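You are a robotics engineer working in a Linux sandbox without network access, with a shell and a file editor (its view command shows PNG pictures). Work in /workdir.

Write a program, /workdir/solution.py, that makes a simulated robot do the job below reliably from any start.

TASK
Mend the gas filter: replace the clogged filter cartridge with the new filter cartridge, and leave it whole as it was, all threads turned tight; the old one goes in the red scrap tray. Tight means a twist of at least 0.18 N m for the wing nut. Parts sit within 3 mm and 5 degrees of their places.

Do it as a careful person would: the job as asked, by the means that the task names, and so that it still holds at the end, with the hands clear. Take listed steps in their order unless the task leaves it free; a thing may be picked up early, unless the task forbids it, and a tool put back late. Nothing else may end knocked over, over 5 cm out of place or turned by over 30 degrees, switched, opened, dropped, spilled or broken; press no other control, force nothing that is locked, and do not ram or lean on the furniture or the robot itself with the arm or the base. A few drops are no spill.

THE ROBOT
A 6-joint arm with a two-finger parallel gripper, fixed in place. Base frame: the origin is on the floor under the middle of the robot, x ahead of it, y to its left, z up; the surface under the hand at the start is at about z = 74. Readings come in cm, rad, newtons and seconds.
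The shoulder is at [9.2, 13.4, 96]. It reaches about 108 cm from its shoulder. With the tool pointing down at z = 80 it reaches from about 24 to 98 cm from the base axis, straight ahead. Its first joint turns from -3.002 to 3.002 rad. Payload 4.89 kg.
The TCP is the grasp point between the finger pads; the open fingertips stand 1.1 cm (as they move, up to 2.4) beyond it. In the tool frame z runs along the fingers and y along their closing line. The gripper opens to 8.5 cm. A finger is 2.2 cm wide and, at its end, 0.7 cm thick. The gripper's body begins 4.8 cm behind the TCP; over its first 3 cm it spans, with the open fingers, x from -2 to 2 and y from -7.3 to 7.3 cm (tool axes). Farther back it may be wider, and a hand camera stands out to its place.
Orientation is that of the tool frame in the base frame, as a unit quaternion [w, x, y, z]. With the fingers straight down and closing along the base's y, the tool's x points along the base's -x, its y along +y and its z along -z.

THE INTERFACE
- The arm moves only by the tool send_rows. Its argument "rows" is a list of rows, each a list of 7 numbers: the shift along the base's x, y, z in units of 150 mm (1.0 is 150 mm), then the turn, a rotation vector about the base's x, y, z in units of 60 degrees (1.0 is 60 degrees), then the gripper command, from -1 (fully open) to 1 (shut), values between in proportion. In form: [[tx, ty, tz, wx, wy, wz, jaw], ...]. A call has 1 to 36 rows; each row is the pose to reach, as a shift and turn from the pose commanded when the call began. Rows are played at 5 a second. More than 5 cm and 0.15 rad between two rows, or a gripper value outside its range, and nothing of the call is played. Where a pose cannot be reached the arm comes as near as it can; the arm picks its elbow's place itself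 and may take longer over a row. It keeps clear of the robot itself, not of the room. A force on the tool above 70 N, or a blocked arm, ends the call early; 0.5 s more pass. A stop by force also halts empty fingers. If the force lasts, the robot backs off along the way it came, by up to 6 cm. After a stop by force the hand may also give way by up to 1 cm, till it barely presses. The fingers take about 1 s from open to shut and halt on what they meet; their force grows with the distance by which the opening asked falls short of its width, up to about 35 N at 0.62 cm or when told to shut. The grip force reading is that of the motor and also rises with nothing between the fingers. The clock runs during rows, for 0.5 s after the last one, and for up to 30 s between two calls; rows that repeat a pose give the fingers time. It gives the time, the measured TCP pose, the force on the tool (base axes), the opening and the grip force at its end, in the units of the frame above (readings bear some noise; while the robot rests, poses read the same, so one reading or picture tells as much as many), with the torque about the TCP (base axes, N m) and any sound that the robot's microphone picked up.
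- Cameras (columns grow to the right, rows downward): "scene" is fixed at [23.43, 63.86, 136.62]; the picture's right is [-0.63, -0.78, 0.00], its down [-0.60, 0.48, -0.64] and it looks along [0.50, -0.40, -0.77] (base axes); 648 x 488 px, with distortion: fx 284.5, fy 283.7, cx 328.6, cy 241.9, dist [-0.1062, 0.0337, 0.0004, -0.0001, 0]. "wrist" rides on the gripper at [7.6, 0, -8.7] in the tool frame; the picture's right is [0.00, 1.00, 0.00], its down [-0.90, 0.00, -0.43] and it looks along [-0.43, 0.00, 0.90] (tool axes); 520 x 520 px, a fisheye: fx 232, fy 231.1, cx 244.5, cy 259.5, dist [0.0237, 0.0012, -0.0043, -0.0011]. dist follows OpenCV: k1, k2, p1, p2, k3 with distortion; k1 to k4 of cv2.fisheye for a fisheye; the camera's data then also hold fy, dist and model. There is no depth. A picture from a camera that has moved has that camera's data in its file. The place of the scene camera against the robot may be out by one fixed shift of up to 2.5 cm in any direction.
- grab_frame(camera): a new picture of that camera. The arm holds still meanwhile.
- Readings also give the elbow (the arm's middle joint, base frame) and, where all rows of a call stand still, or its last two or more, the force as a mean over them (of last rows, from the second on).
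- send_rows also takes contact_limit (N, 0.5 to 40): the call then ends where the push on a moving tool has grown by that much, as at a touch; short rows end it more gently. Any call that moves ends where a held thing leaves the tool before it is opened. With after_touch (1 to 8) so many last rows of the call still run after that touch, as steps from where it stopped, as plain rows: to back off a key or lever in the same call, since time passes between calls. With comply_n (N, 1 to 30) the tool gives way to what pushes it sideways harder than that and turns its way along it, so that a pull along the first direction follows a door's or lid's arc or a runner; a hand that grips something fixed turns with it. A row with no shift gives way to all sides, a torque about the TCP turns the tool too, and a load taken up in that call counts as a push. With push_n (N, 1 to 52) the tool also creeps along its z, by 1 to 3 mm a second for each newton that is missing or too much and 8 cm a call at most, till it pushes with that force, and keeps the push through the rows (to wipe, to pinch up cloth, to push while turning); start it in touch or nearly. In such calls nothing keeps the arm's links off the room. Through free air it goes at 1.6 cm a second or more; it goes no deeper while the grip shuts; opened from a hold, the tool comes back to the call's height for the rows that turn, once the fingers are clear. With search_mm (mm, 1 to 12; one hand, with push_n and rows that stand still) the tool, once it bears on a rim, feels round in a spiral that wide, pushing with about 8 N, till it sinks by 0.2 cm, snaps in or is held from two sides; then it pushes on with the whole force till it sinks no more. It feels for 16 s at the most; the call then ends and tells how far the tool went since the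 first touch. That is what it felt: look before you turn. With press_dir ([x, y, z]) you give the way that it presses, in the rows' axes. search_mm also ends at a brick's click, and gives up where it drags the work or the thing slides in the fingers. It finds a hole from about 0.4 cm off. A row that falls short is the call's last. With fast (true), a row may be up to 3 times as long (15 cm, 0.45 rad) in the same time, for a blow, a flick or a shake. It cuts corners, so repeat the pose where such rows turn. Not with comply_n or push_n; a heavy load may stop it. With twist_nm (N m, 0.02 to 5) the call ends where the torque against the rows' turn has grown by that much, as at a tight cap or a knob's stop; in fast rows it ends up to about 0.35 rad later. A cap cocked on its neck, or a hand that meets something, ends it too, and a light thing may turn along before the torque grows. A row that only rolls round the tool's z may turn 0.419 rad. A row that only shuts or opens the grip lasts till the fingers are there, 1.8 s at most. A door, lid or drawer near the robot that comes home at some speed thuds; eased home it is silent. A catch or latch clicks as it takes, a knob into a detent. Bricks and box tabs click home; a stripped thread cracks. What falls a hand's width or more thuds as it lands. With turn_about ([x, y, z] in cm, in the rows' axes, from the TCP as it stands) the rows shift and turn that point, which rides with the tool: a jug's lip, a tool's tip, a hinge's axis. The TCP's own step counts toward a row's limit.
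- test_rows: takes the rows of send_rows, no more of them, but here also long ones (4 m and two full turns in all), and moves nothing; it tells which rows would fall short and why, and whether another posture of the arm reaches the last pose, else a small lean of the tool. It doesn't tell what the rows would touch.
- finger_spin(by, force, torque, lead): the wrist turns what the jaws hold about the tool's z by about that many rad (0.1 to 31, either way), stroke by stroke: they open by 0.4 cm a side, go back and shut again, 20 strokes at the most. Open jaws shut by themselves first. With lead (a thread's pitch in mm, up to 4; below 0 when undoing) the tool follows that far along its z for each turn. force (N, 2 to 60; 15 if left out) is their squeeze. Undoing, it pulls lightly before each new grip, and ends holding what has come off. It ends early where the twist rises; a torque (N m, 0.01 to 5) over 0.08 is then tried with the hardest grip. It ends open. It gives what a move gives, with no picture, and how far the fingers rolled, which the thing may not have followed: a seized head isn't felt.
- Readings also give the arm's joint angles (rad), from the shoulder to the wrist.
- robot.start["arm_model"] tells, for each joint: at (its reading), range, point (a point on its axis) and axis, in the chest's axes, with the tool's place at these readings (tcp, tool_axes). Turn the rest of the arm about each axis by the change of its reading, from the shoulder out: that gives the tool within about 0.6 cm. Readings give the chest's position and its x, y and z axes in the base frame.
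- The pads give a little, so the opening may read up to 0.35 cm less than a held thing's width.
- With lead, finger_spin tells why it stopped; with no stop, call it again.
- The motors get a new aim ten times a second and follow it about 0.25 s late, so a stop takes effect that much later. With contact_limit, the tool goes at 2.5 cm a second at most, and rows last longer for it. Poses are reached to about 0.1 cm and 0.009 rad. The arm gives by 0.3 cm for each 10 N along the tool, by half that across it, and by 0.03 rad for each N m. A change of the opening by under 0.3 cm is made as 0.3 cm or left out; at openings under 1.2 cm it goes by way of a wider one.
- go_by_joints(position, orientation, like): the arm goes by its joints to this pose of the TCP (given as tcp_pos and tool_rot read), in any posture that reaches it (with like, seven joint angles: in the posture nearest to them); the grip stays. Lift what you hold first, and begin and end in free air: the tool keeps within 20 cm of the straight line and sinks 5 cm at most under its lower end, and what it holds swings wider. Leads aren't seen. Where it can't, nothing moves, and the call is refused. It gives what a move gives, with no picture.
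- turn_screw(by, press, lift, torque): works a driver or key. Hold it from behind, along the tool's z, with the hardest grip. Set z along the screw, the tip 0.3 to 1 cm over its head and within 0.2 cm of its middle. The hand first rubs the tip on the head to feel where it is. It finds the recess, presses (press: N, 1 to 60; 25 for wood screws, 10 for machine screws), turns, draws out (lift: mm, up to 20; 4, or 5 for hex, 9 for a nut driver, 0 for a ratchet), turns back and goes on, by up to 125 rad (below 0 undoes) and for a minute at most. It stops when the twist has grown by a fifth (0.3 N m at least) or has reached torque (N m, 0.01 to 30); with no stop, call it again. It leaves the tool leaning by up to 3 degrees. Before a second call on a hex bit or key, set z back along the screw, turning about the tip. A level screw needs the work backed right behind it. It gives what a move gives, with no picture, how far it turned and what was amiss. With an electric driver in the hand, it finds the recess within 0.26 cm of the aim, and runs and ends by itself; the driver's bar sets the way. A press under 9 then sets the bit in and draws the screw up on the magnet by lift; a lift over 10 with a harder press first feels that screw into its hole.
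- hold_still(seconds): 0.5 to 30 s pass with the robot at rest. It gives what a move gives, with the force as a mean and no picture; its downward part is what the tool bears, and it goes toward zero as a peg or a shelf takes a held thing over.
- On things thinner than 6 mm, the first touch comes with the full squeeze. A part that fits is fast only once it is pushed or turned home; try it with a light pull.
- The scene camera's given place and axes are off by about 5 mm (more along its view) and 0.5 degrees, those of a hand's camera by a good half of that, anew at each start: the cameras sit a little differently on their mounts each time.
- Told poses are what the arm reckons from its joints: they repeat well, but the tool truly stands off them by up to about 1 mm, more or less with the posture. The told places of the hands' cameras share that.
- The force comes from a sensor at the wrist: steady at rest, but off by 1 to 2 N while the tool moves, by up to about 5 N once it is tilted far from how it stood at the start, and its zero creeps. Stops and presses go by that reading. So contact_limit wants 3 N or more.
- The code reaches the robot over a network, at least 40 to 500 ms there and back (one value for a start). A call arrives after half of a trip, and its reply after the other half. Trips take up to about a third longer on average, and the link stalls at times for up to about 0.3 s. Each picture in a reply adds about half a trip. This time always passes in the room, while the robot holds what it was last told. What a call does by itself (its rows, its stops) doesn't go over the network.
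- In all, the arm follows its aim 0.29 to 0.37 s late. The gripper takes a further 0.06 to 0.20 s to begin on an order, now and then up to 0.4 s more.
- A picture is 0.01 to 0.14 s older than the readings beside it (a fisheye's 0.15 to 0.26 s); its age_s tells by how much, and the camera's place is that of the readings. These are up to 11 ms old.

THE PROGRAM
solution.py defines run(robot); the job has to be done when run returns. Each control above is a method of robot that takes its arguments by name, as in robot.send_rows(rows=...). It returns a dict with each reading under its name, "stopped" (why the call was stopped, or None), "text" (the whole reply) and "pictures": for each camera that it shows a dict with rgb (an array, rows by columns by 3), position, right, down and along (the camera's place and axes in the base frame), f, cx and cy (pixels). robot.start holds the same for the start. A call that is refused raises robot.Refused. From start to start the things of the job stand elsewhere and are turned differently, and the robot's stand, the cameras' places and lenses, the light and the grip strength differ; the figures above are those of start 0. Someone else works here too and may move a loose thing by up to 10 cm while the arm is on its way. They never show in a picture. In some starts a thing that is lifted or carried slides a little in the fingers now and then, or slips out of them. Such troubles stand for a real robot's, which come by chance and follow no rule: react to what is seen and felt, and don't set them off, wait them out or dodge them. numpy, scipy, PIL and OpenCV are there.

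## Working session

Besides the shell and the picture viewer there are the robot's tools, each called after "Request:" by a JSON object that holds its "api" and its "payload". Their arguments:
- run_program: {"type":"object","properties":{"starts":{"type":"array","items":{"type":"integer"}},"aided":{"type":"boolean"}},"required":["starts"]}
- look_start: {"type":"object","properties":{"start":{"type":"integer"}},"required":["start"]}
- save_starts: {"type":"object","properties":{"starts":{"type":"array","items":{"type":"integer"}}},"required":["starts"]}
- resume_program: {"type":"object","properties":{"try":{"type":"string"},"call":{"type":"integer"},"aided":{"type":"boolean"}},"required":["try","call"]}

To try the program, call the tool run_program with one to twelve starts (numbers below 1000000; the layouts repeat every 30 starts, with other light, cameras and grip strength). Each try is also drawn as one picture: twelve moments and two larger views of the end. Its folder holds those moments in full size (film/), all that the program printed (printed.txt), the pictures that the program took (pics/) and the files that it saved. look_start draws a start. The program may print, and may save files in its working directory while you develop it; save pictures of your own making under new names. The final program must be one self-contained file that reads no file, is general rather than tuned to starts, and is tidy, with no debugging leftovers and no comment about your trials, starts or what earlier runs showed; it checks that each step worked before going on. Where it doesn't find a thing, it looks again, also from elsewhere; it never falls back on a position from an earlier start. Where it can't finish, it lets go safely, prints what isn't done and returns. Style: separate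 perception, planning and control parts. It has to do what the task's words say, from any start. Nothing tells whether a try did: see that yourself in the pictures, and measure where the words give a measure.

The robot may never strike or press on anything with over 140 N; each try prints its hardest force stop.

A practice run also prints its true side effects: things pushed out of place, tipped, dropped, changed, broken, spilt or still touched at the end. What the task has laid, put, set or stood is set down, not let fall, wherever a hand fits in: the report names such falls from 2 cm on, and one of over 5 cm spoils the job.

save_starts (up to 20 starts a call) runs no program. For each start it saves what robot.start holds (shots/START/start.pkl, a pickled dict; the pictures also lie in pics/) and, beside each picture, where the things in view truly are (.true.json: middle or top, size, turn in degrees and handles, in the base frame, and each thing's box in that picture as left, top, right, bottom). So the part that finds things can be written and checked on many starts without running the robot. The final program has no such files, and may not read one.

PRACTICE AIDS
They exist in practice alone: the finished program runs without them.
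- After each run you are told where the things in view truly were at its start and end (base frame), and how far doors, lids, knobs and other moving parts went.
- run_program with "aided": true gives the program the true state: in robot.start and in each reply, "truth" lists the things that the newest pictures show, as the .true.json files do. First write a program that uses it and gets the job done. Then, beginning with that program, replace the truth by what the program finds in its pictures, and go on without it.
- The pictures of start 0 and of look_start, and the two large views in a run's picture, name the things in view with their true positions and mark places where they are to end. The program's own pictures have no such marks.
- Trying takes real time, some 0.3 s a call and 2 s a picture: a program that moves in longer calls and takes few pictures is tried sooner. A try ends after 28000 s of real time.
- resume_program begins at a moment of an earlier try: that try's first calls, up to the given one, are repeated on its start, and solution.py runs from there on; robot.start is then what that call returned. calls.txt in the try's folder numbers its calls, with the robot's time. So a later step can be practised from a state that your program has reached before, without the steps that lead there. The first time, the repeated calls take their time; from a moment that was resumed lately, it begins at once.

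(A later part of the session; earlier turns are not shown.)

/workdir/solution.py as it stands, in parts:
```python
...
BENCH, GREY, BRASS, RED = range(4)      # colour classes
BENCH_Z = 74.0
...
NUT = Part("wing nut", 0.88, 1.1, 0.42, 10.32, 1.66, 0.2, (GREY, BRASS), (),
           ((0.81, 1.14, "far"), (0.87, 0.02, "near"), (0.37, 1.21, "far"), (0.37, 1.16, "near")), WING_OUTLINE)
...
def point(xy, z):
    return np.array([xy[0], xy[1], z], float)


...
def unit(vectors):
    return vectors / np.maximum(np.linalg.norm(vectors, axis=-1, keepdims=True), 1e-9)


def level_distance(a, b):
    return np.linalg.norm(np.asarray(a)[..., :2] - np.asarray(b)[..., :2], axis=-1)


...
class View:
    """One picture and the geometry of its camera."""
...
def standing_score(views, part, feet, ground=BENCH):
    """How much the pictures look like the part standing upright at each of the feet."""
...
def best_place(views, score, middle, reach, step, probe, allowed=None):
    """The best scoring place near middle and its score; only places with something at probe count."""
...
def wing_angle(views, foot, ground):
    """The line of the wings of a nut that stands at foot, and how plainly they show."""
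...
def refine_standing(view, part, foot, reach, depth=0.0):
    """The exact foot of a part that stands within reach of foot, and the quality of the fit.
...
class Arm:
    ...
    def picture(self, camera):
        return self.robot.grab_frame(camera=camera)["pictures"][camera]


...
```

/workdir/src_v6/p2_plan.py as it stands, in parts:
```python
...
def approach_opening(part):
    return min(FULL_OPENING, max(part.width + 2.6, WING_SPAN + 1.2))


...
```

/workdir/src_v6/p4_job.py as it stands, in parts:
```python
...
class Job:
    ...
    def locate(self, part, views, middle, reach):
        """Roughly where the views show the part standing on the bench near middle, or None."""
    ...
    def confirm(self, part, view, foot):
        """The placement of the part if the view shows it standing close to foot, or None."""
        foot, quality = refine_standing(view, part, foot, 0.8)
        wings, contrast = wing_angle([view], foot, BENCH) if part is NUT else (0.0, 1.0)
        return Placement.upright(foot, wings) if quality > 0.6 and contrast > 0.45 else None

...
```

```bash
cd /workdir && sed -n 1990,2117p solution.py; sed -n 1186,1305p solution.py; sed -n 250,345p runs/056_start1045/calls.txt | tr '\n' ';' | cut -c1-3000
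```

```text
        return True

    # ---- Parts that have left the fingers --------------------------------------------

    def recover(self, part):
        """Find a lost part; if it has fallen over or lies awkwardly, stand it on a free place."""
        scene = self.scene
        place = self.find(part, self.lost_at)
        room = min(scene.distance(place.foot + 0.3 * UP), scene.beyond_tray(place.foot))
        untried = self.failed_pick is None or level_distance(place.foot, self.failed_pick) > 1.5
        self.failed_pick = None
        if place.tilt < 0.1 and level_distance(place.foot, scene.filter) < 0.1:
            scene.stack[part] = place
        elif self.clear_neighbour(part, place):
            self.lost_at = place.foot
        elif untried and place.tilt < 0.2 and room > part.extent + 1.0 and scene.choose_grip(part, place):
            scene.loose[part] = place
        else:
            self.fetch(part, place)

    def clear_neighbour(self, part, place):
        """Move aside a loose part that crowds the part at place, if it can be gripped; whether one was moved."""
        scene, neighbour = self.scene, self.scene.neighbour(part, place)
        if neighbour is None or neighbour in self.moved_aside:
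            return False
        self.moved_aside.add(neighbour)
        scene.loose[part] = place
        movable = scene.choose_grip(neighbour, scene.loose[neighbour]) is not None
        if movable:
            self.transfer(neighbour, self.park)
        del scene.loose[part]
        return movable

    def fetch(self, part, place):
        """Grip a part in any attitude, turn it as upright as the hand can and park it."""
        arm, scene = self.arm, self.scene
        _, pose, arm.opening, hold = scene.righting_grip(part, place, self.tried_grips)
        self.tried_grips.append(pose)
        self.travel(scene.headroom(pose.shifted(3.0 * UP), arm.opening))
        stopped = arm.move(pose.shifted(0.5 * UP), step=0.4, contact_limit=TOUCH)
        stopped = stopped or arm.move(pose.shifted(-0.5 * UP), step=0.1, contact_limit=TOUCH - 1)
        if stopped and arm.pose.pos[2] > pose.pos[2] + 0.5:
            self.rise()
            raise PartLost
        width = pinch(part, hold.placement(pose), pose.yaw)[1]
        if stopped:     # the fingertips stretch out as they close
            stretch = fingertip_reach(width) - fingertip_reach(arm.opening)
            arm.move(arm.pose.shifted((stretch * np.cos(pose.lean) + 0.04) * UP), rest=1)
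        arm.set_opening(max(0.0, width - 1.2), rows=3)
        if not arm.gripping or abs(arm.width - width) > 0.9:
            raise PartLost
        self.hold, self.sight_error = hold, None
        outwards = point(place.carry(part.middle) - scene.filter, 0.0)
        if np.linalg.norm(outwards) < 2 * part.extent:
            self.lift(STUD_TOP + POST_MARGIN)
        else:
            if part is BOWL and np.linalg.norm(outwards) < VALVE_RADIUS + part.extent:      # it may hook on the coil
                arm.move(arm.pose.shifted(1.6 * unit(outwards) + 0.2 * UP), step=0.2, contact_limit=2 * TOUCH)
            self.lift(hold.underside(scene.headroom(pose, arm.width, hold))[2] - BENCH_Z)
        self.park()
        self.lost_at, self.tried_grips = scene.loose.pop(part).foot, []

    # ---- The whole -------------------------------------------------------------------

    def transfer(self, part, deliver):
        """Pick a part up from wherever it is and deliver it, anew until that has worked."""
        scene, self.tried_grips = self.scene, []
        for _ in range(8 * ATTEMPTS):
            try:
                if part in scene.stack:
                    self.pick_from_post(part)
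                elif part in scene.loose:
                    self.pick_from_bench(part)
                else:
                    self.recover(part)
                if self.hold and deliver():
                    return
            except PartLost:
                self.lost_at = self.arm.measured.pos
                self.let_go()
                scene.stack.pop(part, None)
                scene.loose.pop(part, None)
        raise JobError(f"the {part.name} could not be put in its place")

    def finish(self):
        """Check from above that the scrap is still in its tray, and leave the hand there."""
        if not self.scrap_is_in_tray():
            self.transfer(OLD_CARTRIDGE, self.put_in_tray)

    def steps(self):
        """The steps of the job, in order."""
        def move(part, deliver):
            return lambda: self.transfer(part, deliver)

        return [("find the things", self.survey),
                ("measure the filter", self.measure_filter),
                ("take off the wing nut", move(NUT, self.park)),
                ("take off the bowl", move(BOWL, self.park)),
                ("take off the ring", move(RING, self.park)),
                ("put the clogged cartridge in the tray", move(OLD_CARTRIDGE, self.put_in_tray)),
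                ("fit the new cartridge", move(NEW_CARTRIDGE, self.put_on_post)),
                ("fit the ring", move(RING, self.put_on_post)),
                ("fit the bowl", move(BOWL, self.put_on_post)),
                ("fit and tighten the wing nut", move(NUT, self.fit_nut)),
                ("check the tray", self.finish)]

    def give_up(self):
        """Set down what the hand holds, on a free place if that can be done, and clear the hand."""
        if self.hold and self.hold.part not in self.scene.stack:
            with suppress(Exception):
                if level_distance(self.arm.pose.pos, self.scene.filter) < 4.0:
                    self.lift(STUD_TOP + POST_MARGIN)
                self.park()
        with suppress(self.robot.Refused):
            self.let_go()


def run(robot):
    job = Job(robot)
    steps = job.steps()
    for index, (_, step) in enumerate(steps):
        try:
            step()
        except Exception as error:      # whatever it is, the hand is to be left empty and clear
            job.give_up()
            print(f"Stopped: {error}. Not done: " + "; ".join(name for name, _ in steps[index:]) + ".")
            return
    print("The filter is mended.")
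            if 0.5 < slant < 0.9 and self.clearance([pose], FULL_OPENING) > 1.5:
                return pose
        return None

    # ---- Grips and places ------------------------------------------------------------

    def approach_cost(self, part, pose, opening):
        """What the lack of room costs on the way straight down to a grip; inf where there is none."""
        rising = [pose.shifted(rise * UP) for rise in (0, 1.5, 3, 6, 9, STUD_TOP + 2.5)]
        gap = self.clearance(rising, opening, ignore=(part,))
        return 1.5 * max(0.0, 2.5 - gap) ** 1.5 + 20.0 * max(0.0, -gap) if gap > -1.2 else np.inf

    def cheapest(self, part, options):
        """The best of options (cost, grip pose, opening, ...), once the room for each is counted."""
        best = (np.inf,)
        for option in sorted(options, key=lambda option: option[0]):
            if option[0] < best[0]:
                cost = option[0] + self.approach_cost(part, *option[1:3])
                if cost < best[0]:
                    best = (cost, *option[1:])
        if len(best) == 1:
            raise NoWay(f"the {part.name} cannot be reached")
        return best

    def choose_grip(self, part, place):
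        """The best pose in which to grip a part that stands at place; None if there is no room."""
        bearing = self.shape.bearing(place.foot)
        if part is NUT:
            yaws = place.wings - FLAT_ANGLE + np.pi * np.arange(-2, 3)
        else:
            yaws = bearing + np.radians(np.arange(-165, 151, 15))
        leans = np.radians(np.arange(-54, 49, 6) if part.tips > 1 else np.arange(-18, 19, 6))
        leaning = 6.0 * np.abs(leans) + 8.0 * (leans != 0) * (part is NUT)     # a nut held aslant cannot be turned
        options = [(cost + 0.5 * abs(yaw - bearing), grip_pose(part, place.foot, yaw, lean), approach_opening(part))
                   for yaw in yaws for lean, cost in zip(leans, leaning)]
        try:
            return self.cheapest(part, options)[1]
        except NoWay:
            return None

    def righting_grip(self, part, place, tried=()):
        """A grip on a part in any attitude: its cost, its pose, the opening to come with, and the hold.

        It is chosen so that the part can be set down upright, and unlike the poses tried.
        """
        bearing = self.shape.bearing(place.foot)
        if abs(place.axis[2]) > 0.94:
            square, spacing = place.wings, np.pi / (2 if part is NUT else 12)
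        else:
            square, spacing = direction(place.axis), np.pi / 2
        options = []
        for yaw in bearing + wrap(square + np.radians(np.arange(0, 360, 15)) - bearing + 0.2) - 0.2:
            skew = wrap(yaw - square, spacing)      # the closing pads turn the part by this much
            cost = 0.2 * abs(yaw - bearing) + 10.0 * abs(skew)
            for extra, pose, opening, hold in grips_along(part, place, yaw, skew) if abs(skew) < 0.6 else ():
                repeats = sum(abs(old.yaw - yaw) < 0.2 and level_distance(old.pos, pose.pos) < 2.5 for old in tried)
                options.append((cost + extra + 4.0 * repeats, pose, opening, hold))
        return self.cheapest(part, options)

    def carrying_yaw(self, hold, foot, height, near):
        """The yaw nearest to near at which the hand has room to lower the part from height onto foot.

        A part that will not stand upright is laid so that it can be righted from there.
        """
        ignore = tuple(self.stack) if level_distance(foot, self.filter) < 1.0 else ()

        def cost(yaw):
            poses = [hold.pose_for(point(foot, z), yaw) for z in (foot[2], BENCH_Z + height)]
            gap = self.clearance(poses, approach_opening(hold.part), ignore=ignore)
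            return abs(yaw - near) + 4.0 * max(0.0, 2.0 - gap)

        def cost_of_righting(yaw):
            try:
                return self.righting_grip(hold.part, hold.placement(hold.pose_for(foot, yaw)))[0]
            except NoWay:
                return 99.0

        costs = {float(yaw): cost(yaw) for yaw in near + np.radians(np.arange(-345, 346, 15))}
        yaws = [yaw for yaw in sorted(costs, key=costs.get) if np.isfinite(costs[yaw])]
        if not yaws:
            raise JobError(f"the place for the {hold.part.name} cannot be reached")
        if hold.stands:
            return yaws[0]
        return min(yaws[::2], key=lambda yaw: 0.5 * costs[yaw] + cost_of_righting(yaw))

    def nut_grip(self, foot, wings, way):
        """The pose on the flats of the nut's hub that leaves most room to turn it this way."""
        poses = [grip_pose(NUT, foot, wings + way * FLAT_ANGLE + k * np.pi) for k in range(-3, 4)]
        return max(filter(self.shape.reaches, poses), key=lambda pose: self.shape.room_to_turn(pose, way))

    def parking_spot(self, part, elbow_room, avoid=()):
        """A bare place near the filter and in easy reach, if possible with elbow_room round it.

        A part that can roll is kept on the side of the filter that has most bench behind it.
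        """
        grid, bare = self.bench.grid, self.bench.room
        gap = np.minimum.reduce([self.distance(grid + 0.5 * UP) - 1.0, self.beyond_tray(grid) - 1.0,
                                 *(level_distance(grid, foot) - 2.0 for foot in avoid)])
        room, radius = np.minimum(bare, gap), level_distance(grid, self.shape.base)
        cost = (level_distance(grid, self.filter) + 6.0 * np.maximum(0, 7.0 - room)
                + 2.0 * np.maximum(0, elbow_room - gap) + 1.5 * np.maximum(0, np.abs(radius - 58) - 18))
        if self.leaflet is not None:
            foot, behind = self.leaflet
            cost += np.maximum(0, (grid - foot) @ heading(behind) + 14)
        if not part.wings:
            beyond = self.filter + 45.0 * unit(grid - self.filter)
            cost += 0.5 * np.maximum(0, level_distance(beyond, self.shape.base) - 75)
            cost -= 0.4 * np.minimum(self.bench.inland(beyond), 20)
        best = np.unravel_index(cost.argmin(), cost.shape)
        if room[best] < 3.5:
            raise JobError("there is no free place on the bench")
        return grid[best]


# ======================================================================================
# Control
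# ======================================================================================

ROW_SHIFT, ROW_TURN, ROWS_PER_CALL = 15.0, np.radians(60), 36
TOUCH = 4.0     # the push, in N, that counts as a contact
250 482.0 s grab_frame;251 486.6 s send_rows;252 486.7 s grab_frame;253 488.9 s send_rows;254 489.1 s grab_frame;255 493.6 s send_rows;256 493.8 s grab_frame;257 498.3 s send_rows;258 498.5 s grab_frame;259 505.5 s send_rows;260 509.7 s send_rows;261 512.5 s send_rows;262 514.5 s send_rows;263 518.7 s send_rows;264 520.1 s send_rows;265 523.3 s send_rows;266 526.4 s send_rows;267 527.7 s send_rows;268 528.9 s send_rows;269 531.3 s send_rows;270 534.3 s send_rows;271 534.5 s grab_frame;272 539.0 s send_rows;273 539.1 s grab_frame;274 543.7 s send_rows;275 543.8 s grab_frame;276 546.1 s send_rows;277 546.3 s grab_frame;278 550.8 s send_rows;279 551.0 s grab_frame;280 555.5 s send_rows;281 555.9 s grab_frame;282 561.4 s send_rows;283 561.6 s grab_frame;284 562.8 s send_rows;285 563.8 s send_rows;286 565.2 s send_rows;287 569.2 s send_rows;288 569.4 s grab_frame;289 573.9 s send_rows;290 574.1 s grab_frame;291 578.6 s send_rows;292 578.8 s grab_frame;293 581.0 s send_rows;294 581.2 s grab_frame;295 585.8 s send_rows;296 585.9 s grab_frame;297 590.5 s send_rows;298 590.7 s grab_frame;299 597.7 s send_rows;300 601.9 s send_rows;301 604.7 s send_rows;302 606.7 s send_rows;303 610.8 s send_rows;304 612.3 s send_rows;305 615.5 s send_rows;306 618.6 s send_rows;307 619.8 s send_rows;308 621.0 s send_rows;309 623.4 s send_rows;310 626.4 s send_rows;311 626.5 s grab_frame;312 631.1 s send_rows;313 631.2 s grab_frame;314 635.8 s send_rows;315 636.0 s grab_frame;316 638.2 s send_rows;317 638.4 s grab_frame;318 642.9 s send_rows;319 643.1 s grab_frame;320 647.7 s send_rows;321 647.8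 s grab_frame;322 653.3 s send_rows;323 653.5 s grab_frame;324 655.1 s send_rows;325 659.3 s send_rows;326 659.5 s grab_frame;327 660.7 s send_rows;328 662.9 s send_rows;329 663.1 s grab_frame;330 667.4 s send_rows;331 667.6 s grab_frame;332 670.7 s send_rows;333 670.9 s grab_frame;334 672.2 s send_rows;335 674.3 s send_rows;336 675.7 s send_rows;337 679.6 s send_rows;338 681.5 s send_rows;339 682.7 s send_rows;340 684.3 s send_rows;341 686.7 s send_rows;342 688.1 s send_rows;343 690.3 s send_rows;344 694.3 s send_rows;345 696.0 s send_rows;
```

```bash
cd /workdir && sed -n 262,460p solution.py && sed -n 566,705p solution.py && ls runs/056_start1045/pics | sed -n 100,125p && cat runs/056_start1045/pics/286_wrist.json
```

```text
# ======================================================================================
# Perception
# ======================================================================================

def step_up(x, width):
    return 0.5 + 0.5 * np.tanh(x / width)


def sample(image, pixels):
    """Bilinear samples of an image; zero outside it."""
    flat = pixels.reshape(-1, 2).astype(np.float32)
    count = len(flat)
    padded = np.pad(flat, ((0, -count % 256), (0, 0))).reshape(-1, 256, 2)
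    values = cv2.remap(image, padded, None, cv2.INTER_LINEAR)
    return values.reshape((-1,) + image.shape[2:])[:count].reshape(pixels.shape[:-1] + image.shape[2:])


def classify_colours(rgb):
    """Soft colour classes of each pixel, judged against the bench, which is the bluest large thing."""
    smooth, level = cv2.GaussianBlur(rgb, (0, 0), 0.8), np.median(rgb)
    logs = np.log(smooth + 0.06 * level + 1.0)
    warmth = logs[..., 0] - logs[..., 2]
    redness = logs[..., 0] - logs[..., 1]
    lit = smooth.mean(2) >= 0.4 * level
    blue = lit & (warmth < np.percentile(warmth[lit], 3) + 0.33)
    warmth -= np.median(warmth[blue])
    redness -= np.median(redness[blue])
    bench = step_up(0.27 - warmth, 0.08)
    red = step_up(redness - 0.75 - 0.12 * np.maximum(warmth, 1.0), 0.1)
    brass = step_up(warmth - 0.95, 0.15) * (1 - red)
    grey = np.maximum(1 - bench - red - brass, 0)
    return np.dstack([bench, grey, brass, red]).astype(np.float32)


class View:
    """One picture and the geometry of its camera."""

    def __init__(self, picture, tool=None, opening=None):
        """tool is (position, axes) for the camera that rides on the gripper."""
        self.picture, self.tool, self.opening = picture, tool, opening
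        self.eye = np.array(picture["position"])
        self.axes = np.array([picture["right"], picture["down"], picture["along"]]).T
        rgb = picture["rgb"].astype(np.float32)
        self.colours = classify_colours(rgb)
        level = np.median(rgb[rgb.max(2) > 8])
        self.shades = np.sqrt(cv2.GaussianBlur(rgb, (0, 0), 0.8) / level)

    def correct(self, mount_error):
        """Apply a shift of the camera on its mount, given in its own axes."""
        self.eye = self.picture["position"] + self.axes @ mount_error

    def project(self, points):
        pic = self.picture
        x, y, z = np.moveaxis((points - self.eye) @ self.axes, -1, 0)
        k = np.pad(np.asarray(pic.get("dist", ()), float), (0, 5))
        if pic.get("model") == "fisheye":
            r = np.maximum(np.hypot(x, y), 1e-9)
            t = np.arctan2(r, z)
            scale = t * np.polyval([k[3], k[2], k[1], k[0], 1.0], t * t) / r
            u, v = x * scale, y * scale
        else:
            x, y = x / np.maximum(z, 1e-3), y / np.maximum(z, 1e-3)
            r2 = x * x + y * y
            scale = np.polyval([k[4], k[1], k[0], 1.0], np.minimum(r2, 4.0))
            u = x * scale + 2 * k[2] * x * y + k[3] * (r2 + 2 * x * x)
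            v = y * scale + 2 * k[3] * x * y + k[2] * (r2 + 2 * y * y)
        return np.stack([pic["cx"] + pic["f"] * u, pic["cy"] + pic.get("fy", pic["f"]) * v], -1) - 0.5

    def sees(self, points):
        """Which points lie in the picture and are not behind the gripper."""
        pixels = self.project(points)
        size = np.array(self.colours.shape[1::-1])
        seen = ((pixels > 2) & (pixels < size - 3)).all(-1)
        seen &= unit(points - self.eye) @ self.axes[:, 2] > 0.5
        if self.tool is None:
            return seen
        position, axes = self.tool
        eye, ray = (self.eye - position) @ axes, (points - self.eye) @ axes
        enters, leaves = ((x - eye[0]) / np.minimum(ray[..., 0], -1e-6) for x in (1.25, -1.25))
        passes_tips = (fingertip_reach(self.opening) + 0.3 - eye[2]) / np.maximum(ray[..., 2], 1e-6)
        share = np.minimum(np.minimum(leaves, passes_tips), 1.0)
        finger = (share > enters) & (np.abs(eye[1] + share * ray[..., 1]) > self.opening / 2 - 0.15)
        palm = (enters < 1) & (eye[2] + enters * ray[..., 2] < -3.0)
        return seen & ~finger & ~palm

    def colours_at(self, points):
        """Colour classes at these points; all zero where they are not seen."""
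        return sample(self.colours, self.project(points)) * self.sees(points)[..., None]


# ---- Coarse search by colour ---------------------------------------------------------

def grid_round(middle, reach, step):
    """A square grid of points at the height of middle, indexed [x, y]."""
    ticks = np.arange(-reach, reach + step / 2, step)
    x, y = np.meshgrid(ticks, ticks, indexing="ij")
    return np.stack([x, y, np.zeros_like(x)], -1) + middle


def agreement(views, pattern, classes, places=1):
    """For each place, how well the points pattern(view) show these colour classes."""
    shown, seen, total = np.zeros(places), np.zeros(places), np.zeros(places)
    for view in views:
        points, counted = pattern(view)
        colours = view.colours_at(points) * counted[..., None]
        shown += colours[..., list(classes)].sum((1, 2))
        seen += colours.sum((1, 2))
        total = np.maximum(total, counted.sum(1))
    return (shown + 0.25) / (np.maximum(seen, 0.7 * total) + 0.5)


def facing(feet, axis, eye):
    """Unit vectors across the axis, towards the eye and sideways, and the eye's distance."""
    towards = eye - feet
    towards = towards - (towards @ axis)[..., None] * axis
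    near = unit(towards + [1e-4, 2e-4, 3e-4])
    return near, np.cross(axis, near), np.linalg.norm(towards, axis=-1)


def rim_pattern(feet, axis, rims, outside=None):
    """A pattern of points on rims (radius, height, first angle, last angle, count).

    Angles count from the side of the eye. With outside, a part, the points count only
    where that part does not cover them.
    """
    radius, height, angle = np.concatenate(
        [np.stack([np.full(n, r), np.full(n, h), np.linspace(a, b, n)]) for r, h, a, b, n in rims], 1)

    def pattern(view):
        near, side, _ = facing(feet, axis, view.eye)
        points = (feet[:, None] + height[:, None] * axis
                  + (radius * np.cos(angle))[:, None] * near[:, None]
                  + (radius * np.sin(angle))[:, None] * side[:, None])
        counted = np.ones(points.shape[:2], bool)
        if outside is not None:
            rays = unit(points - view.eye)
            climb = rays @ axis
            climb = np.where(np.abs(climb) < 1e-3, 1e-3, climb)
            for level in np.linspace(0, outside.height, 5):
                crossing = points + rays * ((level - height) / climb)[..., None]
                off_axis = np.linalg.norm(crossing - feet[:, None] - level * axis, axis=-1)
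                counted &= off_axis > outside.radius + 0.25
        return points, counted
    return pattern


def wing_pattern(feet, angles):
    """A pattern of points on the upper edges of the wings of upright nuts."""
    spans = np.array([-2.0, -1.7, -1.4, -1.1, 1.1, 1.4, 1.7, 2.0])
    heights = np.minimum(np.abs(spans) + 0.2, WING_HEIGHT - 0.1)
    points = feet[:, None] + spans[:, None] * heading(angles)[:, None] + heights[:, None] * UP
    return lambda view: (points, np.ones(points.shape[:2], bool))


def top_score(views, part, feet, axis=UP):
    """How well the colours of the part's top show, for each of the feet."""
    face = [(part.bore + share * (part.radius - part.bore), part.height, -3.0, 3.0, 12) for share in (0.35, 0.7)]
    return agreement(views, rim_pattern(feet, axis, face), part.top, len(feet))


def standing_score(views, part, feet, ground=BENCH):
    """How much the pictures look like the part standing upright at each of the feet."""
    r, h, count = part.radius, part.height, len(feet)
    around = [(r + 0.55, level, -3.0, 3.0, 16) for level in (0, h / 2, h)]
    score = top_score(views, part, feet)
    score *= agreement(views, rim_pattern(feet, UP, around, part), (ground,), count) ** 2
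    if part.flank:
        flank = [(0.8 * r, share * h, -0.9, 0.9, 5) for share in (0.15, 0.35, 0.55)]
        slant = np.mean([level_distance(view.eye, feet) > 3 * r for view in views], 0)
        solid = part.top + part.flank
        score *= (slant * agreement(views, rim_pattern(feet, UP, flank), part.flank, count) ** 0.5
                  + (1 - slant) * agreement(views, rim_pattern(feet, UP, flank), set(solid), count))
    return score


def filter_score(views, feet):
    """How much the pictures look like the closed filter standing at each of the feet."""
    whole, top, count = (-3.0, 3.0), BOWL.seat + BOWL.height, len(feet)
    brass = [(2.1, top, *whole, 14), (2.2, 8.0, -1.2, 1.2, 6), (2.2, 6.0, -1.2, 1.2, 6)]
    beside = [(4.2, top, 1.6, 4.7, 10), (9.0, 0.0, -2.4, 2.4, 14)]
    return (agreement(views, rim_pattern(feet, UP, brass), (BRASS,), count)
            * agreement(views, rim_pattern(feet, UP, [(0.6, top + 1, *whole, 8)]), (GREY,), count) ** 0.3
            * agreement(views, rim_pattern(feet, UP, [(3.8, 0.5, *whole, 14)]), (GREY, BRASS), count)
            * agreement(views, rim_pattern(feet, UP, beside), (BENCH,), count) ** 0.5)


def best_place(views, score, middle, reach, step, probe, allowed=None):
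    """The best scoring place near middle and its score; only places with something at probe count."""
    feet = grid_round(middle, reach, step).reshape(-1, 3)
    colours = np.array([view.colours_at(feet + probe) for view in views])
    likely = colours[..., BENCH].sum(0) < 0.6 * colours.sum((0, 2))
    if allowed is not None:
        likely &= allowed(feet)
    feet = feet[likely]
    if not len(feet):
        return middle, 0.0
    scores = np.concatenate([score(views, chunk) for chunk in np.array_split(feet, len(feet) // 2000 + 1)])
    return feet[scores.argmax()], float(scores.max())
                for corner, along, outwards in self.edges()]


def wing_angle(views, foot, ground):
    """The line of the wings of a nut that stands at foot, and how plainly they show."""
    angles = np.radians(np.arange(0, 180, 2.0))
    feet = np.tile(foot, (len(angles), 1))
    others = [c for c in (BENCH, GREY, BRASS) if c != ground] if ground == BENCH else [GREY]
    score = agreement(views, wing_pattern(feet, angles), others, len(angles))
    score = sum(np.roll(score, k) for k in range(-3, 4)) / 7
    return float(angles[score.argmax()]), float(score.max() - np.median(score))


def brass_share(views, part, place):
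    """The largest share of a part at place that any of the views shows brass-coloured."""
    points = place.carry(part.middle + 0.6 * (part.corners - part.middle))
    return max(view.colours_at(points)[..., BRASS].mean() for view in views)


def hole_contrast(view, place):
    """How much darker than its surroundings the hole shows in the top of a bowl at place: 0 to 1."""
    middles = grid_round(BOWL.height * UP, 0.5, 0.1).reshape(-1, 1, 3)
    circle = heading(np.linspace(0, 2 * np.pi, 12, endpoint=False))
    hole, around = (sample(view.shades, view.project(place.carry(middles + radius * circle))).mean(2) ** 2
                    for radius in (0.15, 0.95))
    return float((1 - hole.mean(1) / np.percentile(around, 20, axis=1)).max())


# ---- Fine fit to edges ---------------------------------------------------------------

def outline(part, place, eye):
    """Points on the edges of the part, the edges' directions there, and which face the eye."""
    near, side, distance = facing(place.foot, place.axis, eye)
    points, tangents, visible = [], [], []
    for radius, height, half in part.arcs:
        count = int(np.clip(12 * radius, 9, 26))
        angle = np.linspace(-1.45, 1.45, count) + (np.pi if half == "far" else 0)
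        cos, sin = np.cos(angle)[:, None], np.sin(angle)[:, None]
        points.append(place.foot + height * place.axis + radius * (cos * near + sin * side))
        tangents.append(cos * side - sin * near)
        visible.append((height > part.height / 2) | (cos[:, 0] * distance > 1.3 * radius))
    return np.concatenate(points), np.concatenate(tangents), np.concatenate(visible)


def edge_normals(view, points, tangents):
    pixels = view.project(points)
    along = unit(view.project(points + 0.02 * tangents) - pixels)
    return pixels, along[..., ::-1] * [1.0, -1.0]


def edge_strength(view, pixels, normals):
    """How sharply the colour changes across these pixels: 0 to 1."""
    along = normals[..., ::-1] * [1.0, -1.0]
    change = sum(sample(view.shades, pixels + k * along + normals)
                 - sample(view.shades, pixels + k * along - normals) for k in (-1.2, 0.0, 1.2))
    size = np.linalg.norm(change, axis=-1) / 3
    return size / (size + 0.08)


def edge_score(view, part, place, shifts):
    """How well the part's outline lies on edges of the picture, for each shift of it."""
    points, tangents, visible = outline(part, place, view.eye)
    points = points[visible] + shifts[:, None]
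    seen = view.sees(points)
    strength = edge_strength(view, *edge_normals(view, points, tangents[visible]))
    return (strength * seen).sum(1) / np.maximum(seen.sum(1), 0.6 * visible.sum())


def nearest_edges(view, part, place, reach):
    """For each outline point: the edge found within reach pixels, its normal and its weight."""
    points, tangents, visible = outline(part, place, view.eye)
    pixels, normals = edge_normals(view, points, tangents)
    offsets = np.arange(-reach, reach + 0.01, 0.25)
    strength = edge_strength(view, pixels[:, None] + offsets[:, None] * normals[:, None], normals[:, None])
    peaks = np.pad((strength[:, 1:-1] >= strength[:, :-2]) & (strength[:, 1:-1] > strength[:, 2:]),
                   ((0, 0), (1, 1)))
    merit = strength * peaks * np.exp(-0.5 * (offsets / reach) ** 2)
    weights = merit.max(1) * visible * view.sees(points)
    return pixels + offsets[merit.argmax(1)][:, None] * normals, normals, weights


def fit_edges(view, part, place_of, spreads):
    """Values, each about its spread or less, that lay the outline at place_of(values) on edges.

    Also gives the share of the outline that then lies on edges.
    """
    values = np.zeros(len(spreads))
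    for reach in (3.0, 2.0, 2.0):
        found, normals, weights = nearest_edges(view, part, place_of(values), reach)

        def misses(trial):
            return ((view.project(outline(part, place_of(trial), view.eye)[0]) - found) * normals).sum(1)

        def residuals(trial):
            miss = misses(trial)
            return np.concatenate([2.0 * weights * miss / (1 + (miss / 0.6) ** 2) ** 0.35, trial / spreads])

        values = least_squares(residuals, values, x_scale=spreads, max_nfev=15).x
    on_edge = (np.abs(misses(values)) < 0.8) & (weights > 0.2)
    return values, float(on_edge.sum() / max((weights > 0).sum(), 0.4 * len(weights)))


def refine_standing(view, part, foot, reach, depth=0.0):
    """The exact foot of a part that stands within reach of foot, and the quality of the fit.

    Its distance from the camera may be out by up to depth.
    """
    ray = unit(foot + part.height * UP - view.eye)
    level = grid_round(np.zeros(3), reach, min(0.08, reach / 8)).reshape(-1, 3)
    shifts = np.concatenate([level + farther * ray for farther in np.arange(-depth, depth + 0.01, 0.3)])
    foot = foot + shifts[edge_score(view, part, Placement.upright(foot), shifts).argmax()]
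    spreads = np.array([0.5, 0.5, 0.02 + depth])
    shift, quality = fit_edges(view, part, lambda shift: Placement.upright(foot + shift), spreads)
    return foot + shift, quality


def fit_height(view, part, foot, lowest, highest):
    """The foot of an upright part that is between lowest and highest above foot, and the fit's score."""
    shifts = np.arange(lowest, highest + 0.01, 0.04)[:, None] * UP
    scores = edge_score(view, part, Placement.upright(foot), shifts)
    return foot + shifts[scores.argmax()], float(scores.max())


def fit_on_post(views, part, seat):
    """The best placement of a part that hangs on the post at or above its seat, maybe askew; and its quality."""
    play = max(part.radius - 1.7, 0.2)
    level = grid_round(np.zeros(3), play, 0.1 + play / 10).reshape(-1, 3)
    shifts = np.concatenate([level + rise * UP for rise in np.arange(-0.1, 1.3, 0.1 + play / 10)])
    leaning = [tilt * heading(turn) for tilt in (0.17, 0.34) for turn in np.radians(np.arange(0, 360, 30))]
    best = (0.0, None)
    for turn in [np.zeros(3)] + (leaning if part is not NUT else []):
        axes = Rotation.from_rotvec(turn).as_matrix()
        place = Placement(seat + part.middle - axes @ part.middle, axes)
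        scores = np.mean([edge_score(view, part, place, shifts) for view in views], 0) - 0.08 * np.linalg.norm(turn)
        if scores.max() > best[0]:
            best = (scores.max(), place.shifted(shifts[scores.argmax()]))
    place = best[1]
    quality = np.mean([fit_edges(view, part, place.shifted, np.full(3, 0.05))[1] for view in views])
    return place, float(quality * min(1.0, top_score(views, part, place.foot[None], place.axis)[0] / 0.75))

261_wrist.png
264_wrist.json
264_wrist.png
267_wrist.json
267_wrist.png
270_wrist.json
270_wrist.png
272_wrist.json
272_wrist.png
274_wrist.json
274_wrist.png
277_wrist.json
277_wrist.png
280_wrist.json
280_wrist.png
284_wrist.json
284_wrist.png
286_wrist.json
286_wrist.png
291_wrist.json
291_wrist.png
293_wrist.json
293_wrist.png
295_wrist.json
295_wrist.png
298_wrist.json
{"position": [42.13, 37.14, 92.4], "right": [-0.9989, 0.0461, -0.0], "down": [0.0416, 0.9026, 0.4285], "along": [0.0197, 0.4281, -0.9035], "f": 232.0, "cx": 244.5, "cy": 259.5, "fy": 231.1, "dist": [0.0237, 0.0012, -0.0043, -0.0011], "model": "fisheye", "age_s": 0.183}
```

```bash
cd /workdir && sed -n 1,95p solution.py; sed -n 1428,1500p solution.py; cat dev/margins.py | head -60
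```

```text
"""Replace the clogged cartridge of the gas filter with the new one.

The filter is a stack on a centre post: cartridge, swarf catcher ring, bowl, wing nut.
The stack is taken down, the old cartridge is set in the scrap tray, and the stack is
built up again round the new one. A part that leaves the fingers is looked for, stood
upright if it has fallen over, and taken again.

Units are cm, rad, N and N m, in the base frame unless said otherwise.
"""
from contextlib import suppress
from dataclasses import dataclass, replace
from functools import cached_property
from itertools import product

import cv2
import numpy as np
from scipy.optimize import least_squares
from scipy.spatial.transform import Rotation

# ======================================================================================
# The things of the job
# ======================================================================================

UP = np.array([0.0, 0.0, 1.0])
BENCH, GREY, BRASS, RED = range(4)      # colour classes

BENCH_Z = 74.0
STUD_TOP = 11.2                         # heights are above the bench
VALVE_RADIUS = 7.7
VALVE_BLOCKS = ((0.0, 12.4, 8.0, 0.6),  # plate, body, coil, pipe: middle, length, width, height
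                (0.0, 6.4, 6.4, 4.7), (5.4, 4.4, 3.2, 4.0), (-4.6, 2.8, 1.4, 3.1))
TRAY_SIZE, TRAY_FLOOR = (14.0, 11.0, 3.0), 0.4
LEAFLET_SIZE = (42.0, 19.3, 26.5)
THREAD_PITCH = 0.125
WING_OUTLINE = ((0.8, 0.3), (1.45, 0.6), (2.0, 1.1), (2.2, 1.6), (2.1, 2.05), (1.7, 2.2), (1.15, 1.85), (0.8, 1.2))
WING_SPAN, WING_HEIGHT = 4.4, 2.2
FLAT_ANGLE = np.pi / 8                  # between the nut's wings and a flat of its hub
FINGER_WIDTH = 2.2
STANDING_TILT = 0.55                    # a part set down with less tilt settles upright


@dataclass(frozen=True)
class Part:
    """A round part; heights are above its own underside."""
    name: str
    radius: float
    height: float
    bore: float         # radius of the hole in its top
    seat: float         # height of its underside above the bench, when in the filter
    width: float        # between the finger pads
    tips: float         # height of the fingertips when it is gripped
    top: tuple          # colour classes of its top and of its flank
    flank: tuple
    arcs: tuple         # edges that show well: (radius, height, "near" or "far" half)
    wings: tuple = ()

    @cached_property
    def pieces(self):
        """The corners of the convex pieces that it is made of."""
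        body = cylinder(np.zeros(3), self.radius, self.height)
        wings = [np.array([(side * r, y, z) for r, z in self.wings for y in (-0.18, 0.18)])
                 for side in (1, -1) if self.wings]
        if self.height > self.radius or wings:
            return [body, *wings]
        walls = np.stack([body, cylinder(np.zeros(3), self.bore, self.height)]).reshape(4, -1, 3)
        return [np.roll(walls, -k, 1)[:, :3].reshape(-1, 3) for k in range(0, walls.shape[1], 2)]

    @cached_property
    def corners(self):
        return np.concatenate(self.pieces)

    @cached_property
    def middle(self):
        return self.corners[:, 2].max() / 2 * UP

    @cached_property
    def extent(self):
        """The radius of a ball round its middle that holds it."""
        return float(np.linalg.norm(self.corners - self.middle, axis=1).max())


NUT = Part("wing nut", 0.88, 1.1, 0.42, 10.32, 1.66, 0.2, (GREY, BRASS), (),
           ((0.81, 1.14, "far"), (0.87, 0.02, "near"), (0.37, 1.21, "far"), (0.37, 1.16, "near")), WING_OUTLINE)
BOWL = Part("filter bowl", 2.7, 5.9, 0.47, 4.42, 5.4, 2.6, (BRASS,), (GREY, BRASS),
            ((2.65, 5.72, "far"), (2.63, 5.82, "near"), (2.72, 0.07, "near"),
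             (0.39, 5.96, "near"), (0.4, 5.68, "far")))
RING = Part("swarf catcher ring", 1.5, 1.0, 0.75, 8.8, 3.0, 0.15, (GREY,), (GREY,),
            ((1.45, 1.03, "far"), (1.5, 0.12, "near"), (0.69, 0.95, "near"), (0.68, 0.93, "far")))
NEW_CARTRIDGE = Part("new filter cartridge", 1.9, 4.4, 0.75, 4.4, 3.75, 1.5, (GREY,), (BRASS,),
                     ((1.86, 4.45, "far"), (1.89, 4.24, "near"), (1.88, 0.07, "near"),
                      (0.71, 4.43, "near"), (0.68, 4.2, "far")))
OLD_CARTRIDGE = replace(NEW_CARTRIDGE, name="clogged filter cartridge", flank=(GREY, BRASS))


@dataclass(frozen=True)
        self.send(np.zeros((2, 3)), np.zeros((2, 3)), push_n=push, search_mm=5, press_dir=[0.0, 0.0, -1.0])
        self.resync()

    def picture(self, camera):
        return self.robot.grab_frame(camera=camera)["pictures"][camera]


# ======================================================================================
# The job
# ======================================================================================

ATTEMPTS = 4
POST_MARGIN = 1.5       # between a carried part and the top of the stud
SEAT_TOLERANCE = 0.25
FINAL_TWIST = 0.33


class Job:
    def __init__(self, robot):
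        self.robot = robot
        self.arm = Arm(robot)
        self.scene = Scene(ArmShape(robot.start))
        self.mount_error = np.zeros(3)
        self.wings = 0.0            # line of the nut's wings as the filter was found
        self.hold = None            # how the carried part sits
        self.sight_error = None     # how much too high the camera sees it; None if it is not upright
        self.lost_at = None         # where a part was last known to be
        self.tried_grips = []
        self.guesses = []           # places at which a lost part was only half seen
        self.failed_pick = None     # where a standing part could just not be taken in the plain way
        self.moved_aside = set()

    # ---- Looking and getting about ---------------------------------------------------

    def look(self):
        view = View(self.arm.picture("wrist"), (self.arm.measured.pos, self.arm.tool_axes), self.arm.width)
        view.correct(self.mount_error)
        return view

    def travel(self, goal, tries=3):
        """Go to a pose through free air, with or without a part."""
        arm = self.arm
        for _ in range(tries):
            corners = self.scene.route(arm.pose, goal, max(arm.width, arm.opening), self.hold)
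            stopped = arm.move(*corners, step=2.5 if self.hold else 3.5, rest=2)
            self.check_grip()
            if not stopped and not arm.pressed:
                arm.trim()
                return
            arm.move(arm.pose.shifted(3.0 * UP), step=1.0)
        raise NoWay("the arm was stopped on its way")

    def look_from(self, pose):
        self.travel(pose)
        return self.look()

    def try_view(self, pose):
        """The view from pose; None if the hand does not get there at once."""
        try:
            self.travel(pose, tries=1)
        except NoWay:
            return None
        return self.look()

    def look_round(self, place, height):
        """Views of place from several sides."""
        poses = self.scene.viewpoints(place, height)
        if poses and abs(poses[-1].yaw - self.arm.pose.yaw) < abs(poses[0].yaw - self.arm.pose.yaw):
            poses.reverse()
        self.arm.opening = FULL_OPENING
        return [view for view in map(self.try_view, poses) if view]

    def rise(self):
from lib import *
for d in sorted(sum([glob.glob('/workdir/runs/%s_*'%g) for g in sys.argv[1:]],[])):
    R=Run(d.split('/')[-1]); t='\n'.join(R.log); ws=[n for n in R.fr if R.fr[n]['cam']=='wrist']
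    q=lambda pat:[float(x) for x in re.findall(pat,t)]
    bp=q(r'= best_place .*,(\S+)\) '); rs=q(r'= refine_standing .*,(\S+)\) '); fh=q(r'= fit_height .*,(\S+)\) ')
    tr=R.truth(max(R.fr),'nut') or R.truth(ws[1],'nut')
    print(R.start,'level %d'%np.median(R.rgb(ws[3])),'place',np.round(sorted(bp)[:3],2),'refine',np.percentile(rs,[0,10,50]).round(2),'height',np.percentile(fh,[0,10,50]).round(2),'agree',re.findall(r'= calibrate .*,(\d+)\) ',t),'leaf',not re.search(r'find_leaflet.*None',t),'err %.2f'%level_distance(R.filter,tr['centre']))
```

```bash
cd /workdir && cat > dev/t_hover.py <<'P'
import sys,glob,json,numpy as np,cv2
sys.path.insert(0,'/workdir')
from solution import *
from PIL import Image
def load(f,opening=8.5):
    p=json.load(open(f[:-4]+'.json')); p['rgb']=np.array(Image.open(f).convert('RGB'))
    d,a,r=(np.array(p[k]) for k in('down','along','right'))
    x=unit(-0.9*d-0.43*a); z=unit(-0.43*d+0.9*a); tcp=np.array(p['position'])-7.6*x+8.7*z
    return View(p,(tcp,np.array([x,r,z]).T),opening),tcp
def test(f):
    v,tcp=load(f); part=NUT
    foot,score=best_place([v],lambda vs,feet:standing_score(vs,part,feet),point(tcp,BENCH_Z),2.5,min(0.4,part.radius/5),np.array([(part.radius+part.bore)/2,0,part.height]))
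    f2,q=refine_standing(v,part,foot,0.8); w,c=wing_angle([v],f2,BENCH)
    return 'z %.1f score %.2f quality %.2f contrast %.2f moved %.2f level %d'%(tcp[2],score,q,c,level_distance(f2,foot),np.median(v.picture['rgb'][v.picture['rgb'].max(2)>8]))
if __name__=='__main__':
    for d in sorted(glob.glob('/workdir/runs/05[678]_*')):
        fs=sorted(glob.glob(d+'/pics/*wrist.png'))
        print(d[-4:],fs[-7][-13:-10],test(fs[-7]))
    for n in (286,329): print(1045,n,test('/workdir/runs/056_start1045/pics/%d_wrist.png'%n))
    ims=[cv2.resize((255*(cv2.imread('/workdir/runs/056_start1045/pics/%d_wrist.png'%n)[210:300,200:290]/255.)**0.7).astype(np.uint8),(400,400),interpolation=cv2.INTER_CUBIC) for n in(286,329,372)]
    cv2.imwrite('/tmp/a.png',np.hstack(ims))
P
python dev/t_hover.py
```

```text
1044 292 z 83.7 score 0.73 quality 0.86 contrast 0.67 moved 0.16 level 85
1045 372 z 83.6 score 0.71 quality 0.69 contrast 0.83 moved 0.17 level 63
1046 262 z 83.6 score 0.73 quality 0.88 contrast 0.71 moved 0.24 level 96
1047 259 z 83.7 score 0.81 quality 0.79 contrast 0.77 moved 0.30 level 75
1048 263 z 83.7 score 0.76 quality 0.93 contrast 0.75 moved 0.18 level 88
1049 288 z 83.6 score 0.81 quality 0.82 contrast 0.72 moved 0.14 level 76
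1050 254 z 83.6 score 0.73 quality 0.88 contrast 0.79 moved 0.20 level 88
1051 257 z 83.6 score 0.75 quality 0.83 contrast 0.76 moved 0.14 level 67
1052 255 z 83.6 score 0.79 quality 0.94 contrast 0.78 moved 0.24 level 74
1053 256 z 76.5 score 0.80 quality 0.80 contrast 0.76 moved 0.02 level 62
1054 255 z 83.6 score 0.76 quality 0.85 contrast 0.84 moved 0.11 level 74
1055 287 z 83.7 score 0.78 quality 0.65 contrast 0.70 moved 0.13 level 86
1056 288 z 83.7 score 0.79 quality 0.85 contrast 0.74 moved 0.24 level 81
1057 266 z 83.7 score 0.78 quality 0.88 contrast 0.79 moved 0.16 level 77
1058 256 z 83.7 score 0.69 quality 0.82 contrast 0.79 moved 0.26 level 64
1059 254 z 83.7 score 0.81 quality 0.88 contrast 0.82 moved 0.09 level 61
1060 266 z 83.7 score 0.73 quality 0.79 contrast 0.78 moved 0.14 level 71
1061 256 z 83.7 score 0.77 quality 0.91 contrast 0.80 moved 0.10 level 93
1062 298 z 83.7 score 0.79 quality 0.86 contrast 0.76 moved 0.23 level 75
1063 252 z 83.7 score 0.80 quality 0.88 contrast 0.84 moved 0.21 level 62
1064 256 z 83.7 score 0.80 quality 0.82 contrast 0.76 moved 0.17 level 81
1065 252 z 83.7 score 0.70 quality 0.74 contrast 0.77 moved 0.22 level 71
1066 285 z 83.6 score 0.73 quality 0.77 contrast 0.78 moved 0.20 level 67
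1067 271 z 76.6 score 0.47 quality 0.59 contrast 0.25 moved 1.08 level 56
1068 421 z 83.7 score 0.88 quality 0.69 contrast 0.76 moved 0.28 level 80
1069 257 z 83.7 score 0.82 quality 0.58 contrast 0.73 moved 0.17 level 78
1070 256 z 83.7 score 0.79 quality 0.79 contrast 0.82 moved 0.14 level 65
1071 255 z 83.7 score 0.75 quality 0.60 contrast 0.77 moved 0.11 level 60
1072 264 z 83.6 score 0.77 quality 0.91 contrast 0.78 moved 0.12 level 76
1073 377 z 83.6 score 0.78 quality 0.80 contrast 0.79 moved 0.14 level 58
1045 286 z 83.7 score 0.75 quality 0.65 contrast 0.82 moved 0.16 level 64
1045 329 z 83.6 score 0.70 quality 0.63 contrast 0.84 moved 0.11 level 62
```

View /tmp/a.png

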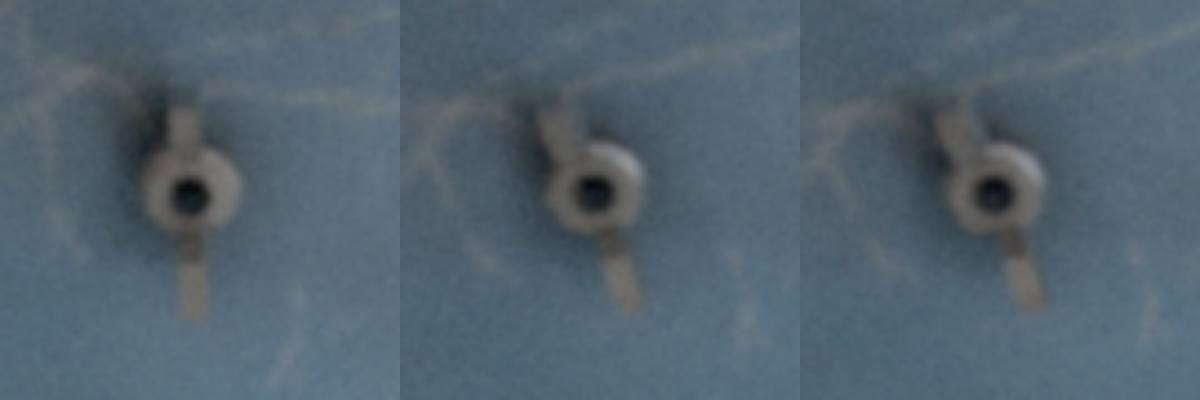

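```bash
cd /workdir && cat > dev/t_hover2.py <<'P'
from t_hover import *
rows=[]
for d in sorted(glob.glob('/workdir/runs/0[45]*_*')):
    if int(d.split('/')[-1][:3])<48: continue
    fs=sorted(glob.glob(d+'/pics/*wrist.png'))
    if len(fs)<40: continue
    tc=[]
    for f in fs[-11:-2]:
        p=json.load(open(f[:-4]+'.json')); dn,a=np.array(p['down']),np.array(p['along'])
        tc.append((np.array(p['position'])-7.6*unit(-0.9*dn-0.43*a)+8.7*unit(-0.43*dn+0.9*a))[2])
    k=[i for i in range(len(tc)-1) if abs(tc[i]-83.65)<0.3 and tc[i+1]<77.2]
    if not k: continue
    out=[]
    for f,op in ((fs[-11+k[-1]],8.5),(fs[-10+k[-1]],approach_opening(NUT))):
        v,tcp=load(f,op)
        foot,score=best_place([v],lambda vs,feet:standing_score(vs,NUT,feet),point(tcp,BENCH_Z),2.5 if op==8.5 else 0.8,0.176,np.array([0.65,0,1.1]))
        f2,q=refine_standing(v,NUT,foot,0.8); out+=[q,wing_angle([v],f2,BENCH)[1]]
    rows.append(out)
r=np.array(rows); print(len(r))
for n,c in zip(('hover quality','hover contrast','close quality','close contrast'),r.T): print(n,np.sort(c)[:8].round(2),'median %.2f'%np.median(c))
P
cd dev && python t_hover2.py; grep -n "confirm(" ../src/p4_job.py
```

```text
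78
hover quality [0.54 0.58 0.58 0.6  0.61 0.61 0.63 0.64] median 0.85
hover contrast [0.67 0.68 0.7  0.7  0.71 0.71 0.71 0.72] median 0.78
close quality [0.62 0.64 0.7  0.7  0.71 0.71 0.71 0.71] median 0.82
close contrast [0.57 0.58 0.59 0.59 0.61 0.61 0.61 0.62] median 0.70
142:    def confirm(self, part, view, foot):
173:                found = (self.confirm(other, view, there.foot) for view in views)
297:            place = self.confirm(part, view, (self.locate(part, [view], expected.foot, 13) or expected).foot)
320:        seen = self.confirm(part, self.look(), place.foot)
```

```bash
cd /workdir && python - <<'P'
f='src/p4_job.py'; t=open(f).read()
def rep(a,b):
    global t
    assert t.count(a)==1,a; t=t.replace(a,b)
rep('def confirm(self, part, view, foot):','def confirm(self, part, view, foot, least_quality=0.6):')
rep('if quality > 0.6 and contrast > 0.45 else None','if quality > least_quality and contrast > 0.45 else None')
rep('''            place = self.confirm(part, view, (self.locate(part, [view], expected.foot, 13) or expected).foot)
''','''            foot = (self.locate(part, [view], expected.foot, 13) or expected).foot
            place = self.confirm(part, view, foot, 0.45 if part is NUT else 0.6)    # the nut is small from up here
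''')
open(f,'w').write(t)
P
./build.sh && diff /tmp/final_v6.py solution.py; awk 'length>120' solution.py | wc -l; md5sum solution.py; cp -r src src_v7; cp solution.py /tmp/final_v7.py
```

```text
2119 lines
1576c1576
<     def confirm(self, part, view, foot):
---
>     def confirm(self, part, view, foot, least_quality=0.6):
1580c1580
<         return Placement.upright(foot, wings) if quality > 0.6 and contrast > 0.45 else None
---
>         return Placement.upright(foot, wings) if quality > least_quality and contrast > 0.45 else None
1731c1731,1732
<             place = self.confirm(part, view, (self.locate(part, [view], expected.foot, 13) or expected).foot)
---
>             foot = (self.locate(part, [view], expected.foot, 13) or expected).foot
>             place = self.confirm(part, view, foot, 0.45 if part is NUT else 0.6)    # the nut is small from up here
0
83eaf41b436aa2c252cbe7e6709a14dc  solution.py
```

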